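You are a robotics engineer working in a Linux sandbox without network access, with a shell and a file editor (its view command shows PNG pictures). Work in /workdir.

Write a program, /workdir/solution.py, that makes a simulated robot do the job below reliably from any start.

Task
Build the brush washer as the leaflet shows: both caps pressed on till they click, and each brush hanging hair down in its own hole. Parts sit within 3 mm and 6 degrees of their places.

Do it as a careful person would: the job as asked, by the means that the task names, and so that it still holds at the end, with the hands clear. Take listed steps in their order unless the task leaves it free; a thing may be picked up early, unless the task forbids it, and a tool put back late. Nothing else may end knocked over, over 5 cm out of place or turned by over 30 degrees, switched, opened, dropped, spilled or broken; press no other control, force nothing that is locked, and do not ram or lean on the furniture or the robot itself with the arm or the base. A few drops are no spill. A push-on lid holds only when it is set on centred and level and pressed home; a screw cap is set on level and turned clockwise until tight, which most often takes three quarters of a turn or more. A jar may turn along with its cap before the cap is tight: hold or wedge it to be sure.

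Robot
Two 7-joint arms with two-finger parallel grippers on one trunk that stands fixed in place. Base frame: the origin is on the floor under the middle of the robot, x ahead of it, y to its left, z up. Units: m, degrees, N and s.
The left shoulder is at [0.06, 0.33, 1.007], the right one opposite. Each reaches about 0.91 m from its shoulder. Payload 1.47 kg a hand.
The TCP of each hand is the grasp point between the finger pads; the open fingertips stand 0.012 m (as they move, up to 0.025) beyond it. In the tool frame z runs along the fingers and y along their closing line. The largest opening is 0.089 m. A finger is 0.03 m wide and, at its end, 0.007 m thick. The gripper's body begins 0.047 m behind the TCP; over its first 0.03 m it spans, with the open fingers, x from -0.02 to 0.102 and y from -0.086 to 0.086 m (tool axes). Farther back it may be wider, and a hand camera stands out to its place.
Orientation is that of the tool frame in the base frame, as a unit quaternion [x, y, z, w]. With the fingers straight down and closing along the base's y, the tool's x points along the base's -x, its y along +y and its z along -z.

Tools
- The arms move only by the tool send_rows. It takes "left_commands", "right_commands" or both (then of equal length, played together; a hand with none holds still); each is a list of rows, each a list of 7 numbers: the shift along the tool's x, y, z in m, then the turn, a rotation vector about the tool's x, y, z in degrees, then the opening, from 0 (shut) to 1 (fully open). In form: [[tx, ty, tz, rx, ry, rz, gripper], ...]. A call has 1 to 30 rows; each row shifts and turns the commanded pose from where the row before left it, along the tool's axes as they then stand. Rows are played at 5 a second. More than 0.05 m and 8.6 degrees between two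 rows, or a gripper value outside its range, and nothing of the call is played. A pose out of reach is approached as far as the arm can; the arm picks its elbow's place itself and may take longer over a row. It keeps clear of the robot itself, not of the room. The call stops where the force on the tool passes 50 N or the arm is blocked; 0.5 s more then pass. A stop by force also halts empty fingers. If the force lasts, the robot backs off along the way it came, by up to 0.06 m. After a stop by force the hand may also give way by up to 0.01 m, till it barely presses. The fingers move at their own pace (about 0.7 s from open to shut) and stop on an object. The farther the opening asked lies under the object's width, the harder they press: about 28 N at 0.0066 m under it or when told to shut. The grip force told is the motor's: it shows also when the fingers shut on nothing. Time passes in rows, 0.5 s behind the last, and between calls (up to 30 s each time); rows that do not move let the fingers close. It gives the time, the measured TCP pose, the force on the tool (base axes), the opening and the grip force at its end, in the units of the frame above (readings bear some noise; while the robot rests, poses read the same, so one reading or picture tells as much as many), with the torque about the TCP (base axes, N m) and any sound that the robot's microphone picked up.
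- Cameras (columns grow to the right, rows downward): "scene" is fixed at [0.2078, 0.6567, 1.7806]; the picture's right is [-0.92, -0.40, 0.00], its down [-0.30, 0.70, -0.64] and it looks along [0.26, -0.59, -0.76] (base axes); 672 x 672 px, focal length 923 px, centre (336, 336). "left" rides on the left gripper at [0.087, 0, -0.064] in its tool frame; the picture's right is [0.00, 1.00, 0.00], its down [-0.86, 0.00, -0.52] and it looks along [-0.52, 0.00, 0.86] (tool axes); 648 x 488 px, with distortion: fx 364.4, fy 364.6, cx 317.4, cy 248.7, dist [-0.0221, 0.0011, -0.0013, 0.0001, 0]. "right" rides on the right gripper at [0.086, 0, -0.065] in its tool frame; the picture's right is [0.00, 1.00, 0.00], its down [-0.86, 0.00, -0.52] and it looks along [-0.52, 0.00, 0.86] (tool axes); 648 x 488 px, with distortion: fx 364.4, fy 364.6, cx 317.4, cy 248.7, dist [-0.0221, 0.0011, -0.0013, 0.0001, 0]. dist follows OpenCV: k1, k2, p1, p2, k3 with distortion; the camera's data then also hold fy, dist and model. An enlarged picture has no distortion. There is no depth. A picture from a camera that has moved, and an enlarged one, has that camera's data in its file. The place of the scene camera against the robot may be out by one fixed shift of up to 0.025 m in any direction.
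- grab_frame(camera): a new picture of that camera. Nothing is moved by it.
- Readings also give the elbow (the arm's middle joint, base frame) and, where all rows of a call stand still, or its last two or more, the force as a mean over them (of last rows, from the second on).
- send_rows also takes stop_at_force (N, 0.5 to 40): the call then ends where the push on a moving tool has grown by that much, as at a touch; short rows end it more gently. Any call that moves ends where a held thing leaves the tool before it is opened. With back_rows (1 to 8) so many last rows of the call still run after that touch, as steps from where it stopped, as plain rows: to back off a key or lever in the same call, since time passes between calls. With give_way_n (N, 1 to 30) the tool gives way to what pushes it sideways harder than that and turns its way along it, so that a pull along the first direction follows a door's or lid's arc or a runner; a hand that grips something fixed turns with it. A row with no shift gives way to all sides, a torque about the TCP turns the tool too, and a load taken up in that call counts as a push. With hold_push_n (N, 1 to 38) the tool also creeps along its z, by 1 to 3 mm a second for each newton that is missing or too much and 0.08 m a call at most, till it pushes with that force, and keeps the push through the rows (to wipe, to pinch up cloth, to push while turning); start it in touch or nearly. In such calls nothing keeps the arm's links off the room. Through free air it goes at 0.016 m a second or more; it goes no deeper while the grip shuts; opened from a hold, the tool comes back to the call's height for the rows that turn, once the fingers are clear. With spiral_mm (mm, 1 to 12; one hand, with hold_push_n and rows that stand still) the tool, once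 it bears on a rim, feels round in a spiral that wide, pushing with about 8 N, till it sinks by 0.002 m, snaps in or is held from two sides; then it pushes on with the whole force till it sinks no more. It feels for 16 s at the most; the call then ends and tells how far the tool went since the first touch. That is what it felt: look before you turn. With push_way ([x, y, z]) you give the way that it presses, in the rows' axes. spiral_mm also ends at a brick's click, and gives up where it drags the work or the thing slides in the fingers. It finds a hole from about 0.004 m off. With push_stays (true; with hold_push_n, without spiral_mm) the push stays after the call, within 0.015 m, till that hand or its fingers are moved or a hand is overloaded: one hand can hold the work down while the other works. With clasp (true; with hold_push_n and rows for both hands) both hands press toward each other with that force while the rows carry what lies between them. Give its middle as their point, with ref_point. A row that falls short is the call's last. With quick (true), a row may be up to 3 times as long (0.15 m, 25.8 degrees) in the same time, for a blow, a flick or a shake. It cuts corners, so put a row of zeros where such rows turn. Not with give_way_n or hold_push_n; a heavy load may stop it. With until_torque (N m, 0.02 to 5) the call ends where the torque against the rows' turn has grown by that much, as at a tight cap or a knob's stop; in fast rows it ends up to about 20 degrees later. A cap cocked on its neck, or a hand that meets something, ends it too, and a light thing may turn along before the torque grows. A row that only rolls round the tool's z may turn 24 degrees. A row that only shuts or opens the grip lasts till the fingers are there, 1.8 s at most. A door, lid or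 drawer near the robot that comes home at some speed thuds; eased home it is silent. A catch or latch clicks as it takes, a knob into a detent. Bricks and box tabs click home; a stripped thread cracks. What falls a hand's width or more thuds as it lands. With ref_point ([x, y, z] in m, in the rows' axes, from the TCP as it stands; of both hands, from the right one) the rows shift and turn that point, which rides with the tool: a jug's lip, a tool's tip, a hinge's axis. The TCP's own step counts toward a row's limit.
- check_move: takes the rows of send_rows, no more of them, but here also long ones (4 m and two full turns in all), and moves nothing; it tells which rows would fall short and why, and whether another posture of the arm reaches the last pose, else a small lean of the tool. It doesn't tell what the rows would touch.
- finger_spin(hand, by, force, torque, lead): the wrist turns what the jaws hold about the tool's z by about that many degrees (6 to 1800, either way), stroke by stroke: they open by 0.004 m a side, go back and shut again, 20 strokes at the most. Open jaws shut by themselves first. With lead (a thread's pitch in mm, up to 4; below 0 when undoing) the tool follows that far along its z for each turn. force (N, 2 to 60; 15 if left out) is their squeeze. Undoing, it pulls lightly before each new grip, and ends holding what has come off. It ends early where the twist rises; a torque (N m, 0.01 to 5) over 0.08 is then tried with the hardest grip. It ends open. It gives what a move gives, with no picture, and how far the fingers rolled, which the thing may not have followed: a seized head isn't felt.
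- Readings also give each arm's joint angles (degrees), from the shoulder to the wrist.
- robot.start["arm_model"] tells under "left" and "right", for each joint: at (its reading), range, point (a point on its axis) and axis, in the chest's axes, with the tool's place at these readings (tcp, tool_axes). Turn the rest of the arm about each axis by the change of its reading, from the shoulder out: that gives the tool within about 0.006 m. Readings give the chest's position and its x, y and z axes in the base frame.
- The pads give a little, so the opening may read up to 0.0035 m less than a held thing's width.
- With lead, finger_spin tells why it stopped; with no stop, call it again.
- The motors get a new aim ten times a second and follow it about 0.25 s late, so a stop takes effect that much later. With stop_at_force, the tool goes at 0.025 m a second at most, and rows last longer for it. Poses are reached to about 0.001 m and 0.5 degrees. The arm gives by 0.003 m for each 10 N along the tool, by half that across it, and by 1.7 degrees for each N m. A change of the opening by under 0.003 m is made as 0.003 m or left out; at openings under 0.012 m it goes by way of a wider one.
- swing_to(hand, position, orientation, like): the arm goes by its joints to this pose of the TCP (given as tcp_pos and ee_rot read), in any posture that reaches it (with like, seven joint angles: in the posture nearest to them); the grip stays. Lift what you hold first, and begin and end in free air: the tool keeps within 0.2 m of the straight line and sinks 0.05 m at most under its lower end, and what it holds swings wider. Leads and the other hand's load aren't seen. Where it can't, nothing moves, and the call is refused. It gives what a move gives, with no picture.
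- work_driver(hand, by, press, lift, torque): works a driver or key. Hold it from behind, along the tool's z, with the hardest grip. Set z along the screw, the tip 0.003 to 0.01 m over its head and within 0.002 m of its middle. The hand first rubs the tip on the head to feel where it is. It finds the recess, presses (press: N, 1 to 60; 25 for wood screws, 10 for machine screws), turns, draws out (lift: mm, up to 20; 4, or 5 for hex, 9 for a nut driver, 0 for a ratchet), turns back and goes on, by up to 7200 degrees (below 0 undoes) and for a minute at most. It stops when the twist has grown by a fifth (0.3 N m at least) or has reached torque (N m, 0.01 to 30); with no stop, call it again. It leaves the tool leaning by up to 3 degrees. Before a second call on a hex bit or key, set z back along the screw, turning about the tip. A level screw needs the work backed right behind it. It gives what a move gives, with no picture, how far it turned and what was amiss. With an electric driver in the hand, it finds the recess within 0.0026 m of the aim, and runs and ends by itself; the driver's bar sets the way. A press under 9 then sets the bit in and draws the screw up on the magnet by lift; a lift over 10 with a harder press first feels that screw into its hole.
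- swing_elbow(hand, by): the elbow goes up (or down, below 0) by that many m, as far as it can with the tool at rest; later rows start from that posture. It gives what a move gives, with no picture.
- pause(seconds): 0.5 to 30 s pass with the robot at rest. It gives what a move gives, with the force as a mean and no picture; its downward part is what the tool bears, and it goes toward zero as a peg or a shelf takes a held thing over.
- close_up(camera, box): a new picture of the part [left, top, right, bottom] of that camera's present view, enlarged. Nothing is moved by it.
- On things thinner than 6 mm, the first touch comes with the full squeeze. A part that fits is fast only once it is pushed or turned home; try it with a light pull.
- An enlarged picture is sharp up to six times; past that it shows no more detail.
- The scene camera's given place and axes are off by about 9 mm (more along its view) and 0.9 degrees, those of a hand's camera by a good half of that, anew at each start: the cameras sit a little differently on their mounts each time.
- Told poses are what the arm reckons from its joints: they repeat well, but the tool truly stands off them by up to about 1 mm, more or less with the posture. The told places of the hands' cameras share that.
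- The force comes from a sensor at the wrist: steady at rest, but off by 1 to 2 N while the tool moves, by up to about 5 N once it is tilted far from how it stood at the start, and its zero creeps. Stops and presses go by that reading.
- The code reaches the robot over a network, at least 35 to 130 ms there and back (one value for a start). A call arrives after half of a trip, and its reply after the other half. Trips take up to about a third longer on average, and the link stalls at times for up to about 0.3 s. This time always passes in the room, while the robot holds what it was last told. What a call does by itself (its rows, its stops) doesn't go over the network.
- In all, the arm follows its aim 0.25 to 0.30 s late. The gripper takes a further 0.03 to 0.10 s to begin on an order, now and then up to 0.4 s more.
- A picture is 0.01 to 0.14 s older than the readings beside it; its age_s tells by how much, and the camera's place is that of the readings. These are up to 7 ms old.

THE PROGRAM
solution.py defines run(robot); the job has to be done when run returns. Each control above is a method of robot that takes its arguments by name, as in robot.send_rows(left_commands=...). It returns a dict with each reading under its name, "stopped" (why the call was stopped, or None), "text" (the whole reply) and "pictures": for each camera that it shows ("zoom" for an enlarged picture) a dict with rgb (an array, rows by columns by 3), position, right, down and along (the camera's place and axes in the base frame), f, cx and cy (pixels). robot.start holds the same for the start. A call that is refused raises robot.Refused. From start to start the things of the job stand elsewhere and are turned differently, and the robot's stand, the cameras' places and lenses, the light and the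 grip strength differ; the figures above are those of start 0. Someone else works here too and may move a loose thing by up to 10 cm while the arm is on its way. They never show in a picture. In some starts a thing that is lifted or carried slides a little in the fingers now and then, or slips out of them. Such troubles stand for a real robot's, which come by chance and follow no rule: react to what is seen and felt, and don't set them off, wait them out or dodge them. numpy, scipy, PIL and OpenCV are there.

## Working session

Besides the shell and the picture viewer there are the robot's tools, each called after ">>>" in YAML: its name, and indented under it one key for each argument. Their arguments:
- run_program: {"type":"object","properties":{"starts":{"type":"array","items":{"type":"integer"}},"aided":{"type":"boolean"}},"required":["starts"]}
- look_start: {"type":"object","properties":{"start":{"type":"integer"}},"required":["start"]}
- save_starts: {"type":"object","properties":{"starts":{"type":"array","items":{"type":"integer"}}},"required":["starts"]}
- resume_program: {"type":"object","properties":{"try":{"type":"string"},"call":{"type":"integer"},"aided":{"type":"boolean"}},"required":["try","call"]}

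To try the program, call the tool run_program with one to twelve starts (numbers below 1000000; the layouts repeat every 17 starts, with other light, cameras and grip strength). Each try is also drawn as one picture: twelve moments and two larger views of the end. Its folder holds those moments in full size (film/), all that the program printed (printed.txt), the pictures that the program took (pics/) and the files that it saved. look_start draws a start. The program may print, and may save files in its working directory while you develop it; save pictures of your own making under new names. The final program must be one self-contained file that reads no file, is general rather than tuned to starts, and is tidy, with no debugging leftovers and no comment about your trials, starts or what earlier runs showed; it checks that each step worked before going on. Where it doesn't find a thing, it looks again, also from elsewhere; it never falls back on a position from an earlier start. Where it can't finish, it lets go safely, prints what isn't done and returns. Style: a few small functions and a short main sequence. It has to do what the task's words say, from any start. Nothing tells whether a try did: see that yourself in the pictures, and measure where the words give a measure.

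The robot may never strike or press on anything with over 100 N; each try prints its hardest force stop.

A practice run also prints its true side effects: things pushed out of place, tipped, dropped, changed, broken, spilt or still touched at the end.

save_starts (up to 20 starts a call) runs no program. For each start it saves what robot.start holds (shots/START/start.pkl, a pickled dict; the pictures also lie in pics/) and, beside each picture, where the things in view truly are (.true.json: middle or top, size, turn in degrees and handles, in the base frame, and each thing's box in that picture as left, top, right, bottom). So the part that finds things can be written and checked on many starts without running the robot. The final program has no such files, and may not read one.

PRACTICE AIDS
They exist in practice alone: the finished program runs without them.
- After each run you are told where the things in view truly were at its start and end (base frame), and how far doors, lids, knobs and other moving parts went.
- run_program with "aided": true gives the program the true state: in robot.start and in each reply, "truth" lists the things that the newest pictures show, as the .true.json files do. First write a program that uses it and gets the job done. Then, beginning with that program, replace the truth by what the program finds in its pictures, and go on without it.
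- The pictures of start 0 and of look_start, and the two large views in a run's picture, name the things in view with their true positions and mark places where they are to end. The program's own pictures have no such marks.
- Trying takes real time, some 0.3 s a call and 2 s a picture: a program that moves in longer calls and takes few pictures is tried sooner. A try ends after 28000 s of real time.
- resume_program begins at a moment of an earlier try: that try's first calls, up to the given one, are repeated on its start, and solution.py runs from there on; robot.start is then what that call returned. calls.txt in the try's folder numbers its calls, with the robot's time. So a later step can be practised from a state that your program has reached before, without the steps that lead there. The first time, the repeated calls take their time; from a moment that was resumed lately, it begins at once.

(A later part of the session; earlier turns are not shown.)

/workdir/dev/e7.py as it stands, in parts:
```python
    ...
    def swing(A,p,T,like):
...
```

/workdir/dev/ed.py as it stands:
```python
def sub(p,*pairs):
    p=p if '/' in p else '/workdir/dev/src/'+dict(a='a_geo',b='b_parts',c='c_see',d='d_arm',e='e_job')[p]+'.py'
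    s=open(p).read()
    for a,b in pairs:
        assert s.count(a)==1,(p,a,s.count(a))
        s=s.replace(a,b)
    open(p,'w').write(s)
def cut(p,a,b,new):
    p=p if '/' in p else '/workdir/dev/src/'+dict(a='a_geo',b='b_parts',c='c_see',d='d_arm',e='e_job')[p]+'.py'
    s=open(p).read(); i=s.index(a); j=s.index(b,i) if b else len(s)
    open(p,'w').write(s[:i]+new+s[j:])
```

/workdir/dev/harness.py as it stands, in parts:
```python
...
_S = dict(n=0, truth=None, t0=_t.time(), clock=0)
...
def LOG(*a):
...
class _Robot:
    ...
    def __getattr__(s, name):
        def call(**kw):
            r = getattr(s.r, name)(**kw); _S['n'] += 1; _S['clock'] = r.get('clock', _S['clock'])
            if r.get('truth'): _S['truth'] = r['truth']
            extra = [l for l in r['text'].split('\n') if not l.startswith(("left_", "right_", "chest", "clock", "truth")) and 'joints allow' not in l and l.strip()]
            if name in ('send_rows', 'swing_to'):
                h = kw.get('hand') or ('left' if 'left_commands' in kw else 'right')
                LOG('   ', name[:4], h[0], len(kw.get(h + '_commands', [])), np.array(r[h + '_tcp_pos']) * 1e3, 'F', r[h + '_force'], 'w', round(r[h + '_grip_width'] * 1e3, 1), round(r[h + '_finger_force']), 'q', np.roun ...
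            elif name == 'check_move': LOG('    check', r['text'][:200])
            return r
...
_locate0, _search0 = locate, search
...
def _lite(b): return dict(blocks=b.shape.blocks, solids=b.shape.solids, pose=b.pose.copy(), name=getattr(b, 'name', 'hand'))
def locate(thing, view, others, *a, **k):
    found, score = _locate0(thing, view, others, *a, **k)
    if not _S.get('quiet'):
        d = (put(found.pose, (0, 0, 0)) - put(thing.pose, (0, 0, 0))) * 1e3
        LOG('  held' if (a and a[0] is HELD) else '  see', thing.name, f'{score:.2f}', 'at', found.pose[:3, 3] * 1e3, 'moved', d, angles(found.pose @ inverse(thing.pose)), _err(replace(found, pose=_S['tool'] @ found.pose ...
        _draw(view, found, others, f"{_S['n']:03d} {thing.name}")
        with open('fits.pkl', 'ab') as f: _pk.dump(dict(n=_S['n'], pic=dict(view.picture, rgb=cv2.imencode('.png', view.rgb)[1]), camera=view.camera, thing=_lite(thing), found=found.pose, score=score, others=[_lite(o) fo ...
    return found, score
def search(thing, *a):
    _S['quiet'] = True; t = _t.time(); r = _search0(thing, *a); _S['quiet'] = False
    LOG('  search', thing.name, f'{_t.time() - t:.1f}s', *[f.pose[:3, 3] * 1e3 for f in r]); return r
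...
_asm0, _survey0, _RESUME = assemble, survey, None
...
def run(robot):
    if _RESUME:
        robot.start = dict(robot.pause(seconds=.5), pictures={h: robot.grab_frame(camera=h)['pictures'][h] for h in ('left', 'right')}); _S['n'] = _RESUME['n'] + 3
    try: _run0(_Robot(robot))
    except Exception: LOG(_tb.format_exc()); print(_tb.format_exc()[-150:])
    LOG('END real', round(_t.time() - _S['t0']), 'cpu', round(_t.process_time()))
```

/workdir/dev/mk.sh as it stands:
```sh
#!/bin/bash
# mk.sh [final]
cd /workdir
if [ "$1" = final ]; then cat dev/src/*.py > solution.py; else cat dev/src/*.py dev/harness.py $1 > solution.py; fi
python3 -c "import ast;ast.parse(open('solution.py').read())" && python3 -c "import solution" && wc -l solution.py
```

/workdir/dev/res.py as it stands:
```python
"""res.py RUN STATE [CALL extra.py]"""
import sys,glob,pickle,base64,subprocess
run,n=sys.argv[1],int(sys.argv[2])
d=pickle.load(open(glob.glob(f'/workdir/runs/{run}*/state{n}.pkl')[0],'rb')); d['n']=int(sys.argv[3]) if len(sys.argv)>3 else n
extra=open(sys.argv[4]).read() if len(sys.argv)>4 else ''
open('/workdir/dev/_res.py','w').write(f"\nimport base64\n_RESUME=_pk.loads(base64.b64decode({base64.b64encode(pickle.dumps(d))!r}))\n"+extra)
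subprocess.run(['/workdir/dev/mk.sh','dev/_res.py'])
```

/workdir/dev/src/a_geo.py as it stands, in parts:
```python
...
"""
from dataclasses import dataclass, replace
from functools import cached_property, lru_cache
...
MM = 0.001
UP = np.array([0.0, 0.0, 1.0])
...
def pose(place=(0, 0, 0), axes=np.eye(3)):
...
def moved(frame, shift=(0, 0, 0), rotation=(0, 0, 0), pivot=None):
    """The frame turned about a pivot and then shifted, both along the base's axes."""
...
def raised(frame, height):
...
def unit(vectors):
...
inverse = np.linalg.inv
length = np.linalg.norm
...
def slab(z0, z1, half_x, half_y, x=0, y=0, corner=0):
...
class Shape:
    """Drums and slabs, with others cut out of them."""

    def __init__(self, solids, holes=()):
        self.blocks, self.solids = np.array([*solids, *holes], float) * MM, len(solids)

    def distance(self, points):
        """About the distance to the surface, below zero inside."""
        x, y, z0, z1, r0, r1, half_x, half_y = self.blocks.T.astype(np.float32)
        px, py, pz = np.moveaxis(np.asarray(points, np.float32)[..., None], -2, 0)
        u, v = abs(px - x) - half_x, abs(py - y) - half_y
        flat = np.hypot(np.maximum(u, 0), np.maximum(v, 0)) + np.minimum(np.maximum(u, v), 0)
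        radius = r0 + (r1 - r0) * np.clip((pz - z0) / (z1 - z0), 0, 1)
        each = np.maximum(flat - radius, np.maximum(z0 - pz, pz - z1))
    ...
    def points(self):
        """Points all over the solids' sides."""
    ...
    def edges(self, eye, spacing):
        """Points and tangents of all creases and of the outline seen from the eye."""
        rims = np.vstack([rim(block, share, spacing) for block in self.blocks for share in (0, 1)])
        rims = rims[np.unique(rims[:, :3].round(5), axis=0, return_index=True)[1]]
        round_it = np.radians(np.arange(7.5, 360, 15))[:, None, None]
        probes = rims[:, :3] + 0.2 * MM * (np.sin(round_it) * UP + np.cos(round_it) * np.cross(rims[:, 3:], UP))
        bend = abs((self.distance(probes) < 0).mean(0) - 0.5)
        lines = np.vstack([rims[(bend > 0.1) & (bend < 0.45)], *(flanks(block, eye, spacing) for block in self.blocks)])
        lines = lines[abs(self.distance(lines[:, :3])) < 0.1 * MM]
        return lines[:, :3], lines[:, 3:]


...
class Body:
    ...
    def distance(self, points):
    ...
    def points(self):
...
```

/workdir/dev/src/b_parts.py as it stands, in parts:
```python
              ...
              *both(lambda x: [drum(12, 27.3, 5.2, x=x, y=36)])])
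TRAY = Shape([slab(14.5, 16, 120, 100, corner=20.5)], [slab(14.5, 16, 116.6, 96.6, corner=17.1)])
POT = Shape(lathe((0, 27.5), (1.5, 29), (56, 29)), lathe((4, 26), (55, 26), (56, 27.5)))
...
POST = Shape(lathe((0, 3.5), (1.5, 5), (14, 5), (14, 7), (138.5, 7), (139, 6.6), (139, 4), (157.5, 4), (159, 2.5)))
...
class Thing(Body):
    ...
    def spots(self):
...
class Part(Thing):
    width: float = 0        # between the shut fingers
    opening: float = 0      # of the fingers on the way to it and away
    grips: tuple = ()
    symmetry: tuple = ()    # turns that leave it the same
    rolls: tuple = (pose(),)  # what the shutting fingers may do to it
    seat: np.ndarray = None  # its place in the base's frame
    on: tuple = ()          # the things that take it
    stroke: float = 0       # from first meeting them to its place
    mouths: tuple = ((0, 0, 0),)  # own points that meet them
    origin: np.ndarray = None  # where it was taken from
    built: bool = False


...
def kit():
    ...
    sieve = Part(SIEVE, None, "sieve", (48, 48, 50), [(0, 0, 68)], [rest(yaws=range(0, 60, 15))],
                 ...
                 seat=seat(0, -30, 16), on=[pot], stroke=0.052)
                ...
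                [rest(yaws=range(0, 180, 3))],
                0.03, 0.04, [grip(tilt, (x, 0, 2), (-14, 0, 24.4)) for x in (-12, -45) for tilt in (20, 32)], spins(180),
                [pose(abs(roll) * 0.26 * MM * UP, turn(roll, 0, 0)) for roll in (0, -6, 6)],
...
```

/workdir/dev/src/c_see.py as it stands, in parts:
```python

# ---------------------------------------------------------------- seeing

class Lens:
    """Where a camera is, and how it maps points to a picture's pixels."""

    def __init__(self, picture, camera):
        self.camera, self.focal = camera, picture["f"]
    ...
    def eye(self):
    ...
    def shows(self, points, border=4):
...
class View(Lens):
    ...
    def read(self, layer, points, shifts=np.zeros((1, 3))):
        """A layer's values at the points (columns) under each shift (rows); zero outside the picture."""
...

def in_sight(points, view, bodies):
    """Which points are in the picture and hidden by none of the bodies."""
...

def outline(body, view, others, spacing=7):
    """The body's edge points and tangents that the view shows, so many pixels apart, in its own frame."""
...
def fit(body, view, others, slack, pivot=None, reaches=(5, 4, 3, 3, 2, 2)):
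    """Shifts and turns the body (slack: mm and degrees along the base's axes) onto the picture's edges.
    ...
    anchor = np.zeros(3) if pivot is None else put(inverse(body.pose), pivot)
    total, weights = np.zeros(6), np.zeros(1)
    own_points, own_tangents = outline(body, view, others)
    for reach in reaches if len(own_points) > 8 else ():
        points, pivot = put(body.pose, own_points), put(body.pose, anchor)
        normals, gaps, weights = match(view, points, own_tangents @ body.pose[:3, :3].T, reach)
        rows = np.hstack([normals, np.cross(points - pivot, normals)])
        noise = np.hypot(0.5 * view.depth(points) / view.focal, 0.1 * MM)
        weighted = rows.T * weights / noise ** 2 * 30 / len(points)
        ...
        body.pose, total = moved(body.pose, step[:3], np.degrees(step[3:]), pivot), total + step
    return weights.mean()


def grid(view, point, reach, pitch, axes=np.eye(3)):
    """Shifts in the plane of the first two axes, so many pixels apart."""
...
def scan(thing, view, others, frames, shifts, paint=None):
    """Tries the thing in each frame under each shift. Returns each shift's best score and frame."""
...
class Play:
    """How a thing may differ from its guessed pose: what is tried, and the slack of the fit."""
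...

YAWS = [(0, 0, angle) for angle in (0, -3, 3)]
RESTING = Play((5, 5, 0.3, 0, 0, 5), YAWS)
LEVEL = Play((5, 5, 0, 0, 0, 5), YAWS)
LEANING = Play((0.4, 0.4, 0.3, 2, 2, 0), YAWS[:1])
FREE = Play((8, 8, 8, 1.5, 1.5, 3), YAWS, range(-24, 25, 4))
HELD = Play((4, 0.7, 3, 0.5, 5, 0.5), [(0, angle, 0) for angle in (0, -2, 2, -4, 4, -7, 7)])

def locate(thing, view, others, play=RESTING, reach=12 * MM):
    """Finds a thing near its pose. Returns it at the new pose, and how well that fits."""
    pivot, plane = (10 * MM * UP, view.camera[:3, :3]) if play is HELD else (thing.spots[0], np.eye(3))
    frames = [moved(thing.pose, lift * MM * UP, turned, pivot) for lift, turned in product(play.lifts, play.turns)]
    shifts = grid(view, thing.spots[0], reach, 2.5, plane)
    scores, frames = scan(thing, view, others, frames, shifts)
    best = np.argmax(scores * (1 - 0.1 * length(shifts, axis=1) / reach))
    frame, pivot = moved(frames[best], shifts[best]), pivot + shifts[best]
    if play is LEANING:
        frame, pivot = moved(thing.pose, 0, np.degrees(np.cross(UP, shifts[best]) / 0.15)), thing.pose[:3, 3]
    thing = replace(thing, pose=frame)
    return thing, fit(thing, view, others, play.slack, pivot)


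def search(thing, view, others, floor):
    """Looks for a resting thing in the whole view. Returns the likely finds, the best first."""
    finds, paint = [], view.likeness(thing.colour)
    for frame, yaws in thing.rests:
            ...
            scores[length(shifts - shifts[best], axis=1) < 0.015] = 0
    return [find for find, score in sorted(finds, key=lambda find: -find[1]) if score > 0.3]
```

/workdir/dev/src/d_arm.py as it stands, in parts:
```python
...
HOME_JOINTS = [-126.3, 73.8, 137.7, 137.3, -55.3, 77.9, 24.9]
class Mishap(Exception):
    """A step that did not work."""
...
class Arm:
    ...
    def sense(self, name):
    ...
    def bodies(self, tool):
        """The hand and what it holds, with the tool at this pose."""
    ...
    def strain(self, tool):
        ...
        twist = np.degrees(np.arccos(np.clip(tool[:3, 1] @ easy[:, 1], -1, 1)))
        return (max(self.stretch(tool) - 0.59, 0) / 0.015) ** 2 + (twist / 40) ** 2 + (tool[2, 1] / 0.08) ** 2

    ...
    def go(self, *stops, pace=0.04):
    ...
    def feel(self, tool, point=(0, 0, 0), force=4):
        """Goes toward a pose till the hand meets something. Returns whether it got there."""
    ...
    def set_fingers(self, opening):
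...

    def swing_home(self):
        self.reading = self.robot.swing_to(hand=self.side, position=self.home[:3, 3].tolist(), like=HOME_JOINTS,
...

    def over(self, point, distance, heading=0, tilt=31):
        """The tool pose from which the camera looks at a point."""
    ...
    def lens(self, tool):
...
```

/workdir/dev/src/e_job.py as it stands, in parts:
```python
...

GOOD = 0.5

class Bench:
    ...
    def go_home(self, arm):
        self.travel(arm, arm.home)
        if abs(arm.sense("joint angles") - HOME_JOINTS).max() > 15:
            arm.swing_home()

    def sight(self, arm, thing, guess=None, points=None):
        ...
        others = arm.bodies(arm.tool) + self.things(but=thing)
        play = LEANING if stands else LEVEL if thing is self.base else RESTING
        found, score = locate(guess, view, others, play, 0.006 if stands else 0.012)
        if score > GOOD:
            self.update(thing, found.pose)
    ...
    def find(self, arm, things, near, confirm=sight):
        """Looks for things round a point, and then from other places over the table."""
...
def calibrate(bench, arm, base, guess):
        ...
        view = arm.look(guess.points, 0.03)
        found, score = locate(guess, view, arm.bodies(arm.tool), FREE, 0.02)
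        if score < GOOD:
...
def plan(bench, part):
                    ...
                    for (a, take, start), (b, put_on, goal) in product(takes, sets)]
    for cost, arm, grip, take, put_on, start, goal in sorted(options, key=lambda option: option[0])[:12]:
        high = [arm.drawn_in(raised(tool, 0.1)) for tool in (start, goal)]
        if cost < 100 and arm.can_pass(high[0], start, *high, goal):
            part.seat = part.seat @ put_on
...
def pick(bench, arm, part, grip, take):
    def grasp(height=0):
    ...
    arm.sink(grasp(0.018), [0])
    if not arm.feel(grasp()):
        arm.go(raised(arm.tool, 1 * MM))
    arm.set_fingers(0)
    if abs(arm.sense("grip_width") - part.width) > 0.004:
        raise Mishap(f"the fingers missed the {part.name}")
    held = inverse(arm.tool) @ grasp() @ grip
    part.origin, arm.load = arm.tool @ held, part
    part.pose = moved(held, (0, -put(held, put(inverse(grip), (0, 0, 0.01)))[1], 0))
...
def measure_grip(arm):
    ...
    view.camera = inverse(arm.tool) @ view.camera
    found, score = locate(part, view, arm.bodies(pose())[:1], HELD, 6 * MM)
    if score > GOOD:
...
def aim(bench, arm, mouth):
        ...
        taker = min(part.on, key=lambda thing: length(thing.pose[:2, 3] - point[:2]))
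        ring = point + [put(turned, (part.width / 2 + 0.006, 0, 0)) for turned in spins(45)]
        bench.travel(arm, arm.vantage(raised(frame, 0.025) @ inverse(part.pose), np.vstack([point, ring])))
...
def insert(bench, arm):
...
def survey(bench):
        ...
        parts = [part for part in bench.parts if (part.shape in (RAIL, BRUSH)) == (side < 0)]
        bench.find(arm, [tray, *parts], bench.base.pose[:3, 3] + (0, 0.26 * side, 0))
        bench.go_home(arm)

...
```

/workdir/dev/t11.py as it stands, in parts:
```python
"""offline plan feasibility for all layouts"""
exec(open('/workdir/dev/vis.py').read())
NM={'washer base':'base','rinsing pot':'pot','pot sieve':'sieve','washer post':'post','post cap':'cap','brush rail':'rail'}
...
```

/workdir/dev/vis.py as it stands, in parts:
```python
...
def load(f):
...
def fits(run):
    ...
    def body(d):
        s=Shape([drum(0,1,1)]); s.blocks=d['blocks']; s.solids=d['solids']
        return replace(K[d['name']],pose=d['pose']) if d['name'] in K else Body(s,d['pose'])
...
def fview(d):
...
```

View /workdir/out/a.png

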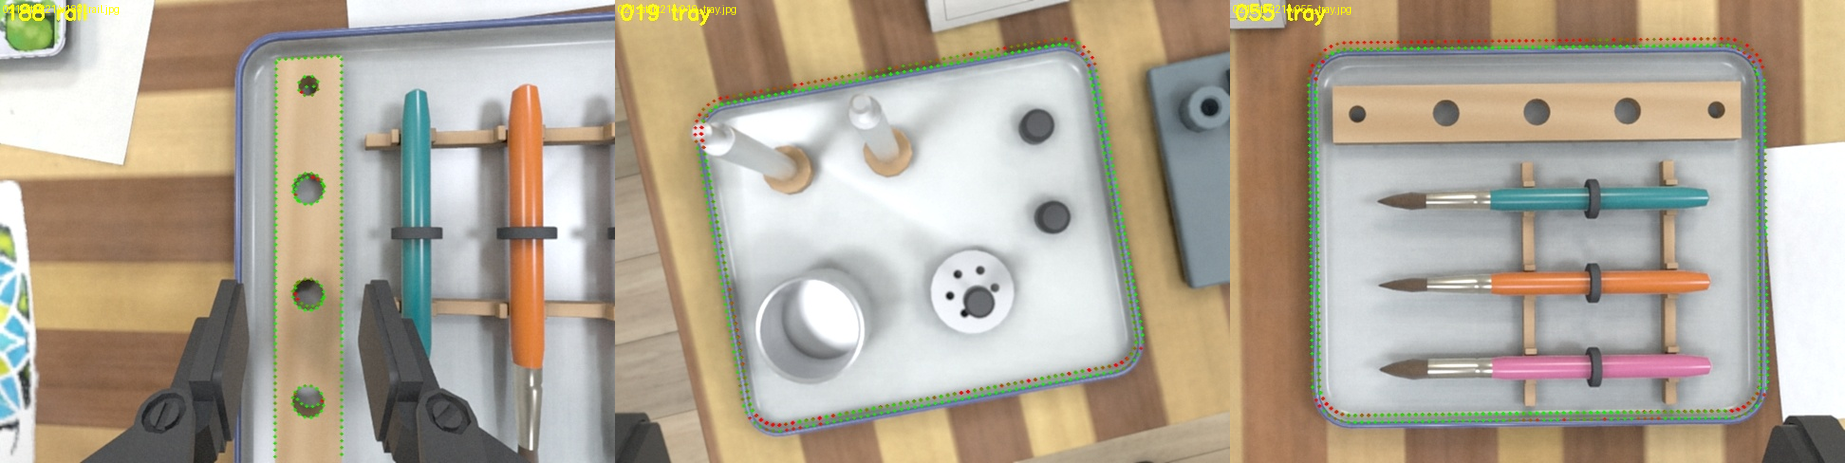

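```bash
cd /workdir
python3 - <<'E'
import sys; sys.path.insert(0,'dev')
from ed import *
cut('c','def in_sight(','def outline','''def in_sight(points, lens, bodies):
    """Which points are in the picture and hidden by none of the bodies."""
    seen, ways, far = lens.shows(points), unit(lens.eye - points), length(lens.eye - points, axis=1)
    for body in bodies:
        rays, gone = np.flatnonzero(seen), np.full(len(points), 0.6 * MM)
        for least in np.geomspace(0.2 * MM, 0.01, 40):
            free = body.distance(points[rays] + ways[rays] * gone[rays, None])
            seen[rays] = free > -0.12 * MM
            gone[rays] += np.maximum(free, least)
            rays = rays[seen[rays] & (gone[rays] < far[rays])]
            if not len(rays):
                break
    return seen


''')
sub('c',("""    Returns the share of its edges that the picture then shows.\"\"\"""","""    Returns the share of its edges that the picture then shows, in the direction where that is least.\"\"\""""),
("""    total, weights = np.zeros(6), np.zeros(1)
    own_points, own_tangents = outline(body, view, others)
    for reach in reaches if len(own_points) > 8 else ():
""","""    own_points, own_tangents = outline(body, view, others)
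    if len(own_points) < 12:
        return 0
    total = np.zeros(6)
    for reach in reaches:
"""),
("""    return weights.mean()
""","""    shares = (normals @ view.camera[:3, :2] @ [np.cos(COMPASS), np.sin(COMPASS)]) ** 4 + 1e-6
    return (weights @ shares / shares.sum(0)).min() if MODE else weights.mean()
"""),
("# ---------------------------------------------------------------- seeing\n","# ---------------------------------------------------------------- seeing\n\nMODE = 1\nCOMPASS = np.radians(np.arange(0, 180, 15))\n\n"))
cut('c','def locate(','def search','''def locate(thing, view, others, play=RESTING, reach=12 * MM):
    """Finds a thing near its pose. Returns it at the new pose, and how well that fits."""
    for reach in (reach, 5 * MM):
        pivot, plane = (10 * MM * UP, view.camera[:3, :3]) if play is HELD else (thing.spots[0], np.eye(3))
        frames = [moved(thing.pose, lift * MM * UP, turned, pivot) for lift, turned in product(play.lifts, play.turns)]
        shifts = grid(view, thing.spots[0], reach, 2.5, plane)
        scores, frames = scan(thing, view, others, frames, shifts)
        best = np.argmax(scores * (1 - 0.1 * length(shifts, axis=1) / reach))
        frame, pivot = moved(frames[best], shifts[best]), pivot + shifts[best]
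        if play is LEANING:
            frame, pivot = moved(thing.pose, 0, np.degrees(np.cross(UP, shifts[best]) / 0.15)), thing.pose[:3, 3]
        thing = replace(thing, pose=frame)
        score = fit(thing, view, others, play.slack, pivot)
    return thing, score


''')
sub('c',("YAWS = [(0, 0, angle) for angle in (0, -3, 3)]","YAWS = [(0, 0, angle) for angle in (0, -1.5, 1.5, -3, 3)]"))
sub('dev/harness.py',("found=found.pose, score=score,","found=found.pose, score=score, truth=_S['truth'], tool=_S['tool'],"))
E
cat > dev/t10.py <<'E'
exec(open('/workdir/dev/vis.py').read())
import collections,re
R=collections.defaultdict(list)
t0=time.time(); N=0
for run in sys.argv[1:]:
  log=open(glob.glob(f'/workdir/runs/{run}*/log2.txt')[0]).read()
  for d in fits(run):
    m=re.search(r'^\[%d \d+s\] +(?:see|held) .*err \[(.*?)\] tilt (\d+)'%d['n'],log,re.M)
    if not m: continue
    e=np.array(m.group(1).split(),float); v=fview(d); play=globals()[d['play']]; th=d['thing']
    kind='T' if length(e[:2])<5 and (abs(e[2])<2.7 or d['play']=='FREE') or (d['play']=='FREE' and length(e[:2])<9) else 'F' if length(e[:2])>12 else None
    if not kind or (int(m.group(2))>4 and 'brush' not in th.name): continue
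    r={'HELD':.006,'LEANING':.006,'FREE':.02}.get(d['play'],.012)
    MODE=1; f,s=locate(th,v,d['others'],play,r); N+=1
    MODE=0; s0=fit(replace(f),v,d['others'],play.slack,reaches=(2,))
    R[th.name.split()[-1],d['play'],kind].append((d['score'],s0,s,f"{run[-2:]}:{d['n']}"))
    if kind=='T' and th.name.split()[-1] in('rail','brush','base') and d['play'] in('RESTING','LEVEL'):
        ax=th.pose[:3,2 if 'brush' in th.name else 0]
        if abs(ax[2])<.1:
          for dd in (.025,.048):
            MODE=1; f,s=locate(replace(th,pose=moved(th.pose,dd*ax)),v,d['others'],play,r); MODE=0; s0=fit(replace(f),v,d['others'],play.slack,reaches=(2,))
            R[th.name.split()[-1],d['play'],'S'].append((0,s0,s,f"{run[-2:]}:{d['n']}"))
for k in sorted(R):
    a=np.array([x[:3] for x in R[k]]); w=R[k][a[:,2].argmin() if k[2]=='T' else a[:,2].argmax()][3]
    print(*k,len(a),*['%s %.2f %.2f %.2f |'%(n,a[:,i].min(),np.median(a[:,i]),a[:,i].max()) for i,n in enumerate(('old','mean','dir'))],w)
print((time.time()-t0)/N)
E
python3 dev/t10.py 021_start21 021_start23 021_start26 021_start28 020_start5
```

```text
base FREE T 24 old 0.50 0.78 0.86 | mean 0.71 0.78 0.86 | dir 0.68 0.76 0.84 | 23:54
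base LEVEL S 30 old 0.00 0.00 0.00 | mean 0.22 0.29 0.45 | dir 0.04 0.11 0.25 | 28:198
base LEVEL T 15 old 0.47 0.61 0.75 | mean 0.52 0.64 0.76 | dir 0.40 0.59 0.71 | 26:128
brush HELD T 5 old 0.41 0.52 0.55 | mean 0.50 0.56 0.58 | dir 0.45 0.52 0.53 | 26:368
brush RESTING S 48 old 0.00 0.00 0.00 | mean 0.20 0.35 0.41 | dir 0.08 0.21 0.37 | 28:76
brush RESTING T 30 old 0.48 0.67 0.77 | mean 0.58 0.69 0.77 | dir 0.52 0.67 0.74 | 23:69
cap HELD T 6 old 0.79 0.81 0.82 | mean 0.81 0.82 0.83 | dir 0.69 0.71 0.74 | t5:272
cap RESTING T 24 old 0.76 0.87 0.96 | mean 0.76 0.87 0.96 | dir 0.72 0.83 0.95 | 26:259
post HELD T 7 old 0.55 0.64 0.77 | mean 0.63 0.67 0.79 | dir 0.51 0.58 0.75 | 26:159
post LEANING T 19 old 0.57 0.70 0.76 | mean 0.58 0.71 0.79 | dir 0.46 0.66 0.75 | 26:190
post RESTING F 15 old 0.15 0.19 0.27 | mean 0.15 0.19 0.28 | dir 0.08 0.15 0.26 | 28:48
post RESTING T 29 old 0.27 0.59 0.74 | mean 0.27 0.60 0.75 | dir 0.22 0.51 0.69 | 23:229
pot HELD T 4 old 0.49 0.53 0.61 | mean 0.49 0.53 0.61 | dir 0.45 0.52 0.57 | 23:91
pot RESTING F 4 old 0.08 0.21 0.29 | mean 0.12 0.23 0.27 | dir 0.08 0.19 0.23 | 23:29
pot RESTING T 22 old 0.59 0.68 0.80 | mean 0.60 0.71 0.83 | dir 0.52 0.66 0.77 | 23:81
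rail HELD T 2 old 0.82 0.83 0.84 | mean 0.82 0.83 0.84 | dir 0.78 0.79 0.80 | t5:191
rail RESTING S 54 old 0.00 0.00 0.00 | mean 0.46 0.61 0.86 | dir 0.01 0.16 0.85 | t5:347
rail RESTING T 27 old 0.68 0.85 0.93 | mean 0.73 0.86 0.93 | dir 0.47 0.81 0.88 | t5:347
sieve HELD T 4 old 0.58 0.66 0.70 | mean 0.61 0.67 0.71 | dir 0.53 0.59 0.65 | 21:110
sieve RESTING T 16 old 0.73 0.78 0.83 | mean 0.74 0.81 0.86 | dir 0.65 0.79 0.85 | 23:124
tray RESTING F 2 old 0.36 0.37 0.39 | mean 0.38 0.48 0.58 | dir 0.31 0.43 0.55 | 23:23
tray RESTING T 10 old 0.49 0.67 0.84 | mean 0.63 0.70 0.84 | dir 0.52 0.64 0.82 | 23:21
0.23333620935116173
```

```bash
cd /workdir; python3 - <<'E'
import sys; sys.path.insert(0,'dev')
from ed import *
sub('a',('''    """Drums and slabs, with others cut out of them."""

    def __init__(self, solids, holes=()):
        self.blocks, self.solids = np.array([*solids, *holes], float) * MM, len(solids)
''','''    """Drums and slabs, with others cut out of them; hollows are holes that show no clear edges."""

    def __init__(self, solids, holes=(), hollows=()):
        self.blocks = np.array([*solids, *holes, *hollows], float) * MM
        self.solids, self.drawn = len(solids), len(solids) + len(holes)
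'''),
("for block in self.blocks for share in (0, 1)])","for block in self.blocks[:self.drawn] for share in (0, 1)])"))
sub('b',("corner=20.5)], [slab(14.5","corner=20.5)], hollows=[slab(14.5"),
("for x in (-12, -45) for tilt in (20, 32)]","for tilt in (20, 32) for x in (20, -48)]"),
("    built: bool = False\n","    misses: int = 0         # grips that failed\n    built: bool = False\n"))
sub('c',("MODE = 1\n",""),(" if MODE else weights.mean()",""),
("RESTING = Play((5, 5, 0.3, 0, 0, 5), YAWS)\nLEVEL = Play((5, 5, 0, 0, 0, 5), YAWS)\n","RESTING = Play((5, 5, 0, 0, 0, 5), YAWS)\nSTANDING = Play((5, 5, 0, 2, 2, 0), list(product((0, -2, 2), (0, -2, 2), (0,))))\n"),
("def locate(thing, view, others, play=RESTING, reach=12 * MM):\n    \"\"\"Finds a thing near its pose. Returns it at the new pose, and how well that fits.\"\"\"\n",
"def locate(thing, view, others, reach=12 * MM, play=None):\n    \"\"\"Finds a thing near its pose. Returns it at the new pose, and how well that fits.\"\"\"\n    if play is None:\n        play = RESTING if thing.shape is not POST or thing.pose[2, 2] < 0.9 else LEANING if thing.built else STANDING\n"),
("if score > 0.3]","if score > 0.2]"))
sub('e',("GOOD = 0.5","GOOD = 0.35"),
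("""        play = LEANING if stands else LEVEL if thing is self.base else RESTING
        found, score = locate(guess, view, others, play, 0.006 if stands else 0.012)
""","""        found, score = locate(guess, view, others, 0.006 if stands else 0.012)
"""),("FREE, 0.02)","0.02, FREE)"),("HELD, 6 * MM)","6 * MM, HELD)"),
("(part.width / 2 + 0.006, 0, 0)","(part.shape.points[:, 1].max() + 0.006, 0, 0)"),
("""    if not arm.feel(grasp()):
        arm.go(raised(arm.tool, 1 * MM))
    arm.set_fingers(0)
""","""    part.misses += 1
    if not arm.feel(grasp()):
        if arm.tool[2, 3] > grasp(2 * MM)[2, 3]:
            raise Mishap(f"the fingers do not get down to the {part.name}")
        arm.go(raised(arm.tool, 0.7 * MM))
    arm.set_fingers(0)
"""),("""    held = inverse(arm.tool) @ grasp() @ grip
""","""    part.misses -= 1
    held = inverse(arm.tool) @ grasp() @ grip
"""),
("""    for cost, arm, grip, take, put_on, start, goal in sorted(options, key=lambda option: option[0])[:12]:
""","""    options = sorted((option for option in options if option[0] < 100), key=lambda option: option[0])[:12]
    for cost, arm, grip, take, put_on, start, goal in options[part.misses:] + options[:part.misses]:
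"""),("if cost < 100 and arm.can_pass","if arm.can_pass"),
("""        bench.find(arm, [tray, *parts], bench.base.pose[:3, 3] + (0, 0.26 * side, 0))
""","""        bench.find(arm, [tray], bench.base.pose[:3, 3] + (0, 0.26 * side, 0))
        bench.find(arm, parts, tray.pose[:3, 3])
"""),
("""        if abs(arm.sense("joint angles") - HOME_JOINTS).max() > 15:
            arm.swing_home()
""","""        arm.unwind()
"""),("        arm.swing_home()\n","        arm.unwind()\n"))
sub('d',("(tool[2, 1] / 0.08) ** 2","(tool[2, 1] / 0.04) ** 2"))
cut('d','    def swing_home','    def over','''    def swing(self, joints):
        model = self.robot.start["arm_model"][self.side]
        tool = pose(model["tcp"], np.transpose(model["tool_axes"]))
        for angle, at, point, axis in reversed(list(zip(joints, model["at"], model["point"], model["axis"]))):
            tool = moved(tool, 0, (angle - at) * unit(np.array(axis)), np.array(point))
        place, axes = tool[:3, 3] + self.robot.start["chest position"], Rotation.from_matrix(tool[:3, :3])
        self.reading = self.robot.swing_to(hand=self.side, position=place.tolist(), like=joints.tolist(),
                                           orientation=axes.as_quat().tolist())

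    def unwind(self):
        """Brings the joints to the posture from which every move begins, in stages if need be."""
        for stages in (1, 3):
            if abs(self.sense("joint angles") - HOME_JOINTS).max() > 15:
                with suppress(self.robot.Refused):
                    for joints in np.linspace(self.sense("joint angles"), HOME_JOINTS, stages + 1)[1:]:
                        self.swing(joints)

''')
sub('a',("from dataclasses import","from contextlib import suppress\nfrom dataclasses import"))
sub('dev/harness.py',("    found, score = _locate0(thing, view, others, *a, **k)\n","    found, score = _locate0(thing, view, others, *a, **k); reach = a[0] if a else .012; a = a[1:]\n"),
("'LEANING' if a and a[0] is LEANING else 'LEVEL' if a and a[0] is LEVEL else 'RESTING'","None, reach=reach, built=getattr(thing, 'built', False)"))
sub('dev/vis.py',("s.solids=d['solids']","s.solids=d['solids']; s.drawn=len(s.blocks)"))
E
cat > dev/x1.py <<'E'
def _run0(robot):
    arm = Arm(robot, 'left'); arm.unwind(); LOG(arm.home, arm.tool)
E
ls runs/021_start28/state*; python3 dev/res.py 021_start28 291 332 dev/x1.py; python3 dev/t11.py 4 6 9 11 | cut -d'|' -f5; python3 -c "
import pickle;m=pickle.load(open('shots/0/start.pkl','rb'))['arm_model']['left'];print(m['range'])"
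```

```text
runs/021_start28/state125.pkl
runs/021_start28/state154.pkl
runs/021_start28/state183.pkl
runs/021_start28/state213.pkl
runs/021_start28/state249.pkl
runs/021_start28/state291.pkl
runs/021_start28/state79.pkl
runs/021_start28/state96.pkl
1057 solution.py
rail r2 .61/.62 c3/0
rail r2 .62/.63 c3/0
rail r3 .62/.63 c3/0
rail l1 .60/.44 c3/0
[[-175.0, 175.0], [-116.0, 118.0], [-175.0, 175.0], [-3.0, 181.0], [-175.0, 175.0], [-95.0, 178.0], [-175.0, 175.0]]
```

>>> resume_program:
  try: "021_start28"
  call: 332

```text
start 28: the program ran to its end; ended at 395 s after 3 calls; force stops 0; side effects: none; picture: runs/022_start28/film.png
truly, at the start (base frame, m): washer base middle [0.473, 0.02, 0.774], turned -90.0 degrees; rinsing pot middle [0.475, 0.345, 0.792], turned -90.0 degrees; pot sieve middle [0.475, 0.255, 0.801], turned -90.0 degrees; washer post middle [0.565, 0.35, 0.845], turned -90.0 degrees; washer post middle [0.565, 0.29, 0.845], turned -90.0 degrees; brush rail middle [0.569, -0.249, 0.769], turned -87.0 degrees; orange brush middle [0.478, -0.256, 0.778], turned 3.0 degrees; teal brush middle [0.522, -0.254, 0.778], turned 3.0 degrees; pink brush middle [0.434, -0.258, 0.778], turned 3.0 degrees; post cap middle [0.565, 0.2, 0.772], turned -90.0 degrees; post cap middle [0.51, 0.2, 0.772], turned -90.0 degrees; washer part tray middle [0.51, 0.28, 0.77], turned -90.0 degrees; hanging part tray middle [0.503, -0.252, 0.768], turned -87.0 degrees; washer leaflet middle [0.715, 0.045, 0.893], turned -90.0 degrees
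truly, at the end (base frame, m): washer base middle [0.473, 0.02, 0.774], turned -90.0 degrees; rinsing pot middle [0.443, 0.021, 0.8], turned -114.0 degrees; pot sieve middle [0.442, 0.021, 0.813], turned -90.0 degrees; washer post middle [0.508, 0.115, 0.853], turned -99.0 degrees; washer post middle [0.509, -0.075, 0.854], turned -116.0 degrees; brush rail middle [0.508, 0.02, 0.918], turned -89.0 degrees; orange brush middle [0.478, -0.256, 0.778], turned 3.0 degrees; teal brush middle [0.522, -0.254, 0.778], turned 3.0 degrees; pink brush middle [0.434, -0.258, 0.778], turned 3.0 degrees; post cap middle [0.507, 0.115, 0.931], turned -89.0 degrees; post cap middle [0.509, -0.075, 0.931], turned -107.0 degrees; blank sheet middle [0.48, -0.51, 0.76], its own corners [[0.399, -0.433, 0.761], [0.411, -0.598, 0.761], [0.56, -0.587, 0.761], [0.549, -0.423, 0.761]], 100% lying open; washer part tray middle [0.51, 0.28, 0.77], turned -90.0 degrees; hanging part tray middle [0.503, -0.252, 0.768], turned -87.0 degrees
truly, parts that move: brush drawer slides from 0 (shut) to 300 (open) mm: 0 at the start, 0 to 0 on the way, 0 at the end
solution.py", line 606, in swing
    model = self.robot.start["arm_model"][self.side]
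            ~~~~~~~~~~~~~~~~^^^^^^^^^^^^^
KeyError: 'arm_model'
```

```bash
cd /workdir; python3 - <<'E'
import sys; sys.path.insert(0,'dev')
from ed import *
sub('dev/res.py',("extra=open","d['arm_model']=pickle.load(open('/workdir/shots/0/start.pkl','rb'))['arm_model']\nextra=open"))
sub('dev/harness.py',("robot.start = dict(robot.pause(seconds=.5),","robot.start = dict(robot.pause(seconds=.5), arm_model=_RESUME['arm_model'],"),
("            r = getattr(s.r, name)(**kw); _S","            try: r = getattr(s.r, name)(**kw)\n            except s.Refused as e: LOG('REFUSED', name, str(e)[:150]); raise\n            _S"))
E
python3 dev/res.py 021_start28 291 332 dev/x1.py
```

```text
1059 solution.py
```

>>> resume_program:
  try: "021_start28"
  call: 332

```text
start 28: the program ran to its end; ended at 400 s after 4 calls; force stops 0; side effects: none; picture: runs/023_start28/film.png
truly, at the start (base frame, m): washer base middle [0.473, 0.02, 0.774], turned -90.0 degrees; rinsing pot middle [0.475, 0.345, 0.792], turned -90.0 degrees; pot sieve middle [0.475, 0.255, 0.801], turned -90.0 degrees; washer post middle [0.565, 0.35, 0.845], turned -90.0 degrees; washer post middle [0.565, 0.29, 0.845], turned -90.0 degrees; brush rail middle [0.569, -0.249, 0.769], turned -87.0 degrees; orange brush middle [0.478, -0.256, 0.778], turned 3.0 degrees; teal brush middle [0.522, -0.254, 0.778], turned 3.0 degrees; pink brush middle [0.434, -0.258, 0.778], turned 3.0 degrees; post cap middle [0.565, 0.2, 0.772], turned -90.0 degrees; post cap middle [0.51, 0.2, 0.772], turned -90.0 degrees; washer part tray middle [0.51, 0.28, 0.77], turned -90.0 degrees; hanging part tray middle [0.503, -0.252, 0.768], turned -87.0 degrees; washer leaflet middle [0.715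, 0.045, 0.893], turned -90.0 degrees
truly, at the end (base frame, m): washer base middle [0.473, 0.02, 0.774], turned -90.0 degrees; washer post middle [0.508, 0.115, 0.853], turned -99.0 degrees; washer post middle [0.509, -0.075, 0.854], turned -116.0 degrees; brush rail middle [0.508, 0.02, 0.918], turned -89.0 degrees; orange brush middle [0.478, -0.256, 0.778], turned 3.0 degrees; teal brush middle [0.522, -0.254, 0.778], turned 3.0 degrees; pink brush middle [0.434, -0.258, 0.778], turned 3.0 degrees; post cap middle [0.509, -0.075, 0.931], turned -107.0 degrees; blank sheet middle [0.48, -0.51, 0.76], its own corners [[0.399, -0.433, 0.761], [0.411, -0.598, 0.761], [0.56, -0.587, 0.761], [0.549, -0.423, 0.761]], 100% lying open; washer part tray middle [0.51, 0.28, 0.77], turned -90.0 degrees; hanging part tray middle [0.503, -0.252, 0.768], turned -87.0 degrees
```

```bash
cd /workdir; cat runs/023_start28/log2.txt
```

```text
[336 400s]     swin l 0 [ 419.4  450.  1099.8] F [-0.2, -0.2, 0.1] w 88.7 0 q [-127, 74, 138, 138, -55, 78, 25]
[336 400s] [[ 0.9  0.   0.5  0.4]
 [ 0.  -1.  -0.   0.5]
 [ 0.5  0.  -0.9  1.1]
 [ 0.   0.   0.   1. ]] [[ 0.9 -0.   0.5  0.4]
 [-0.  -1.   0.   0.5]
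 [ 0.5 -0.  -0.9  1.1]
 [ 0.   0.   0.   1. ]]
[336 400s] END real 10 cpu 0
```

```bash
cd /workdir; dev/mk.sh; cat > dev/sum.py <<'E'
"""sum.py RUN: mishaps, weak scores, end offsets"""
import sys,glob,re,numpy as np
for d in sorted(glob.glob(f'/workdir/runs/{sys.argv[1]}*/'),key=lambda d:int(re.findall(r'\d+',d)[-1])):
    L=open(d+'log2.txt').read().split('\n'); s=int(re.findall(r'\d+',d)[-1]); out=[]
    for l in L:
        if 'MISHAP' in l or 'REFUSED' in l or 'Error' in l or 'thud' in l or 'CAL failed' in l or 'FINAL' in l: out.append(re.sub(r' +',' ',re.sub(r'send.*heard','heard',l))[:150])
    print(f'{s} (L{s%17})',L[-2][:40]); [print('    ',o) for o in out]
E
```

```text
1054 solution.py
```

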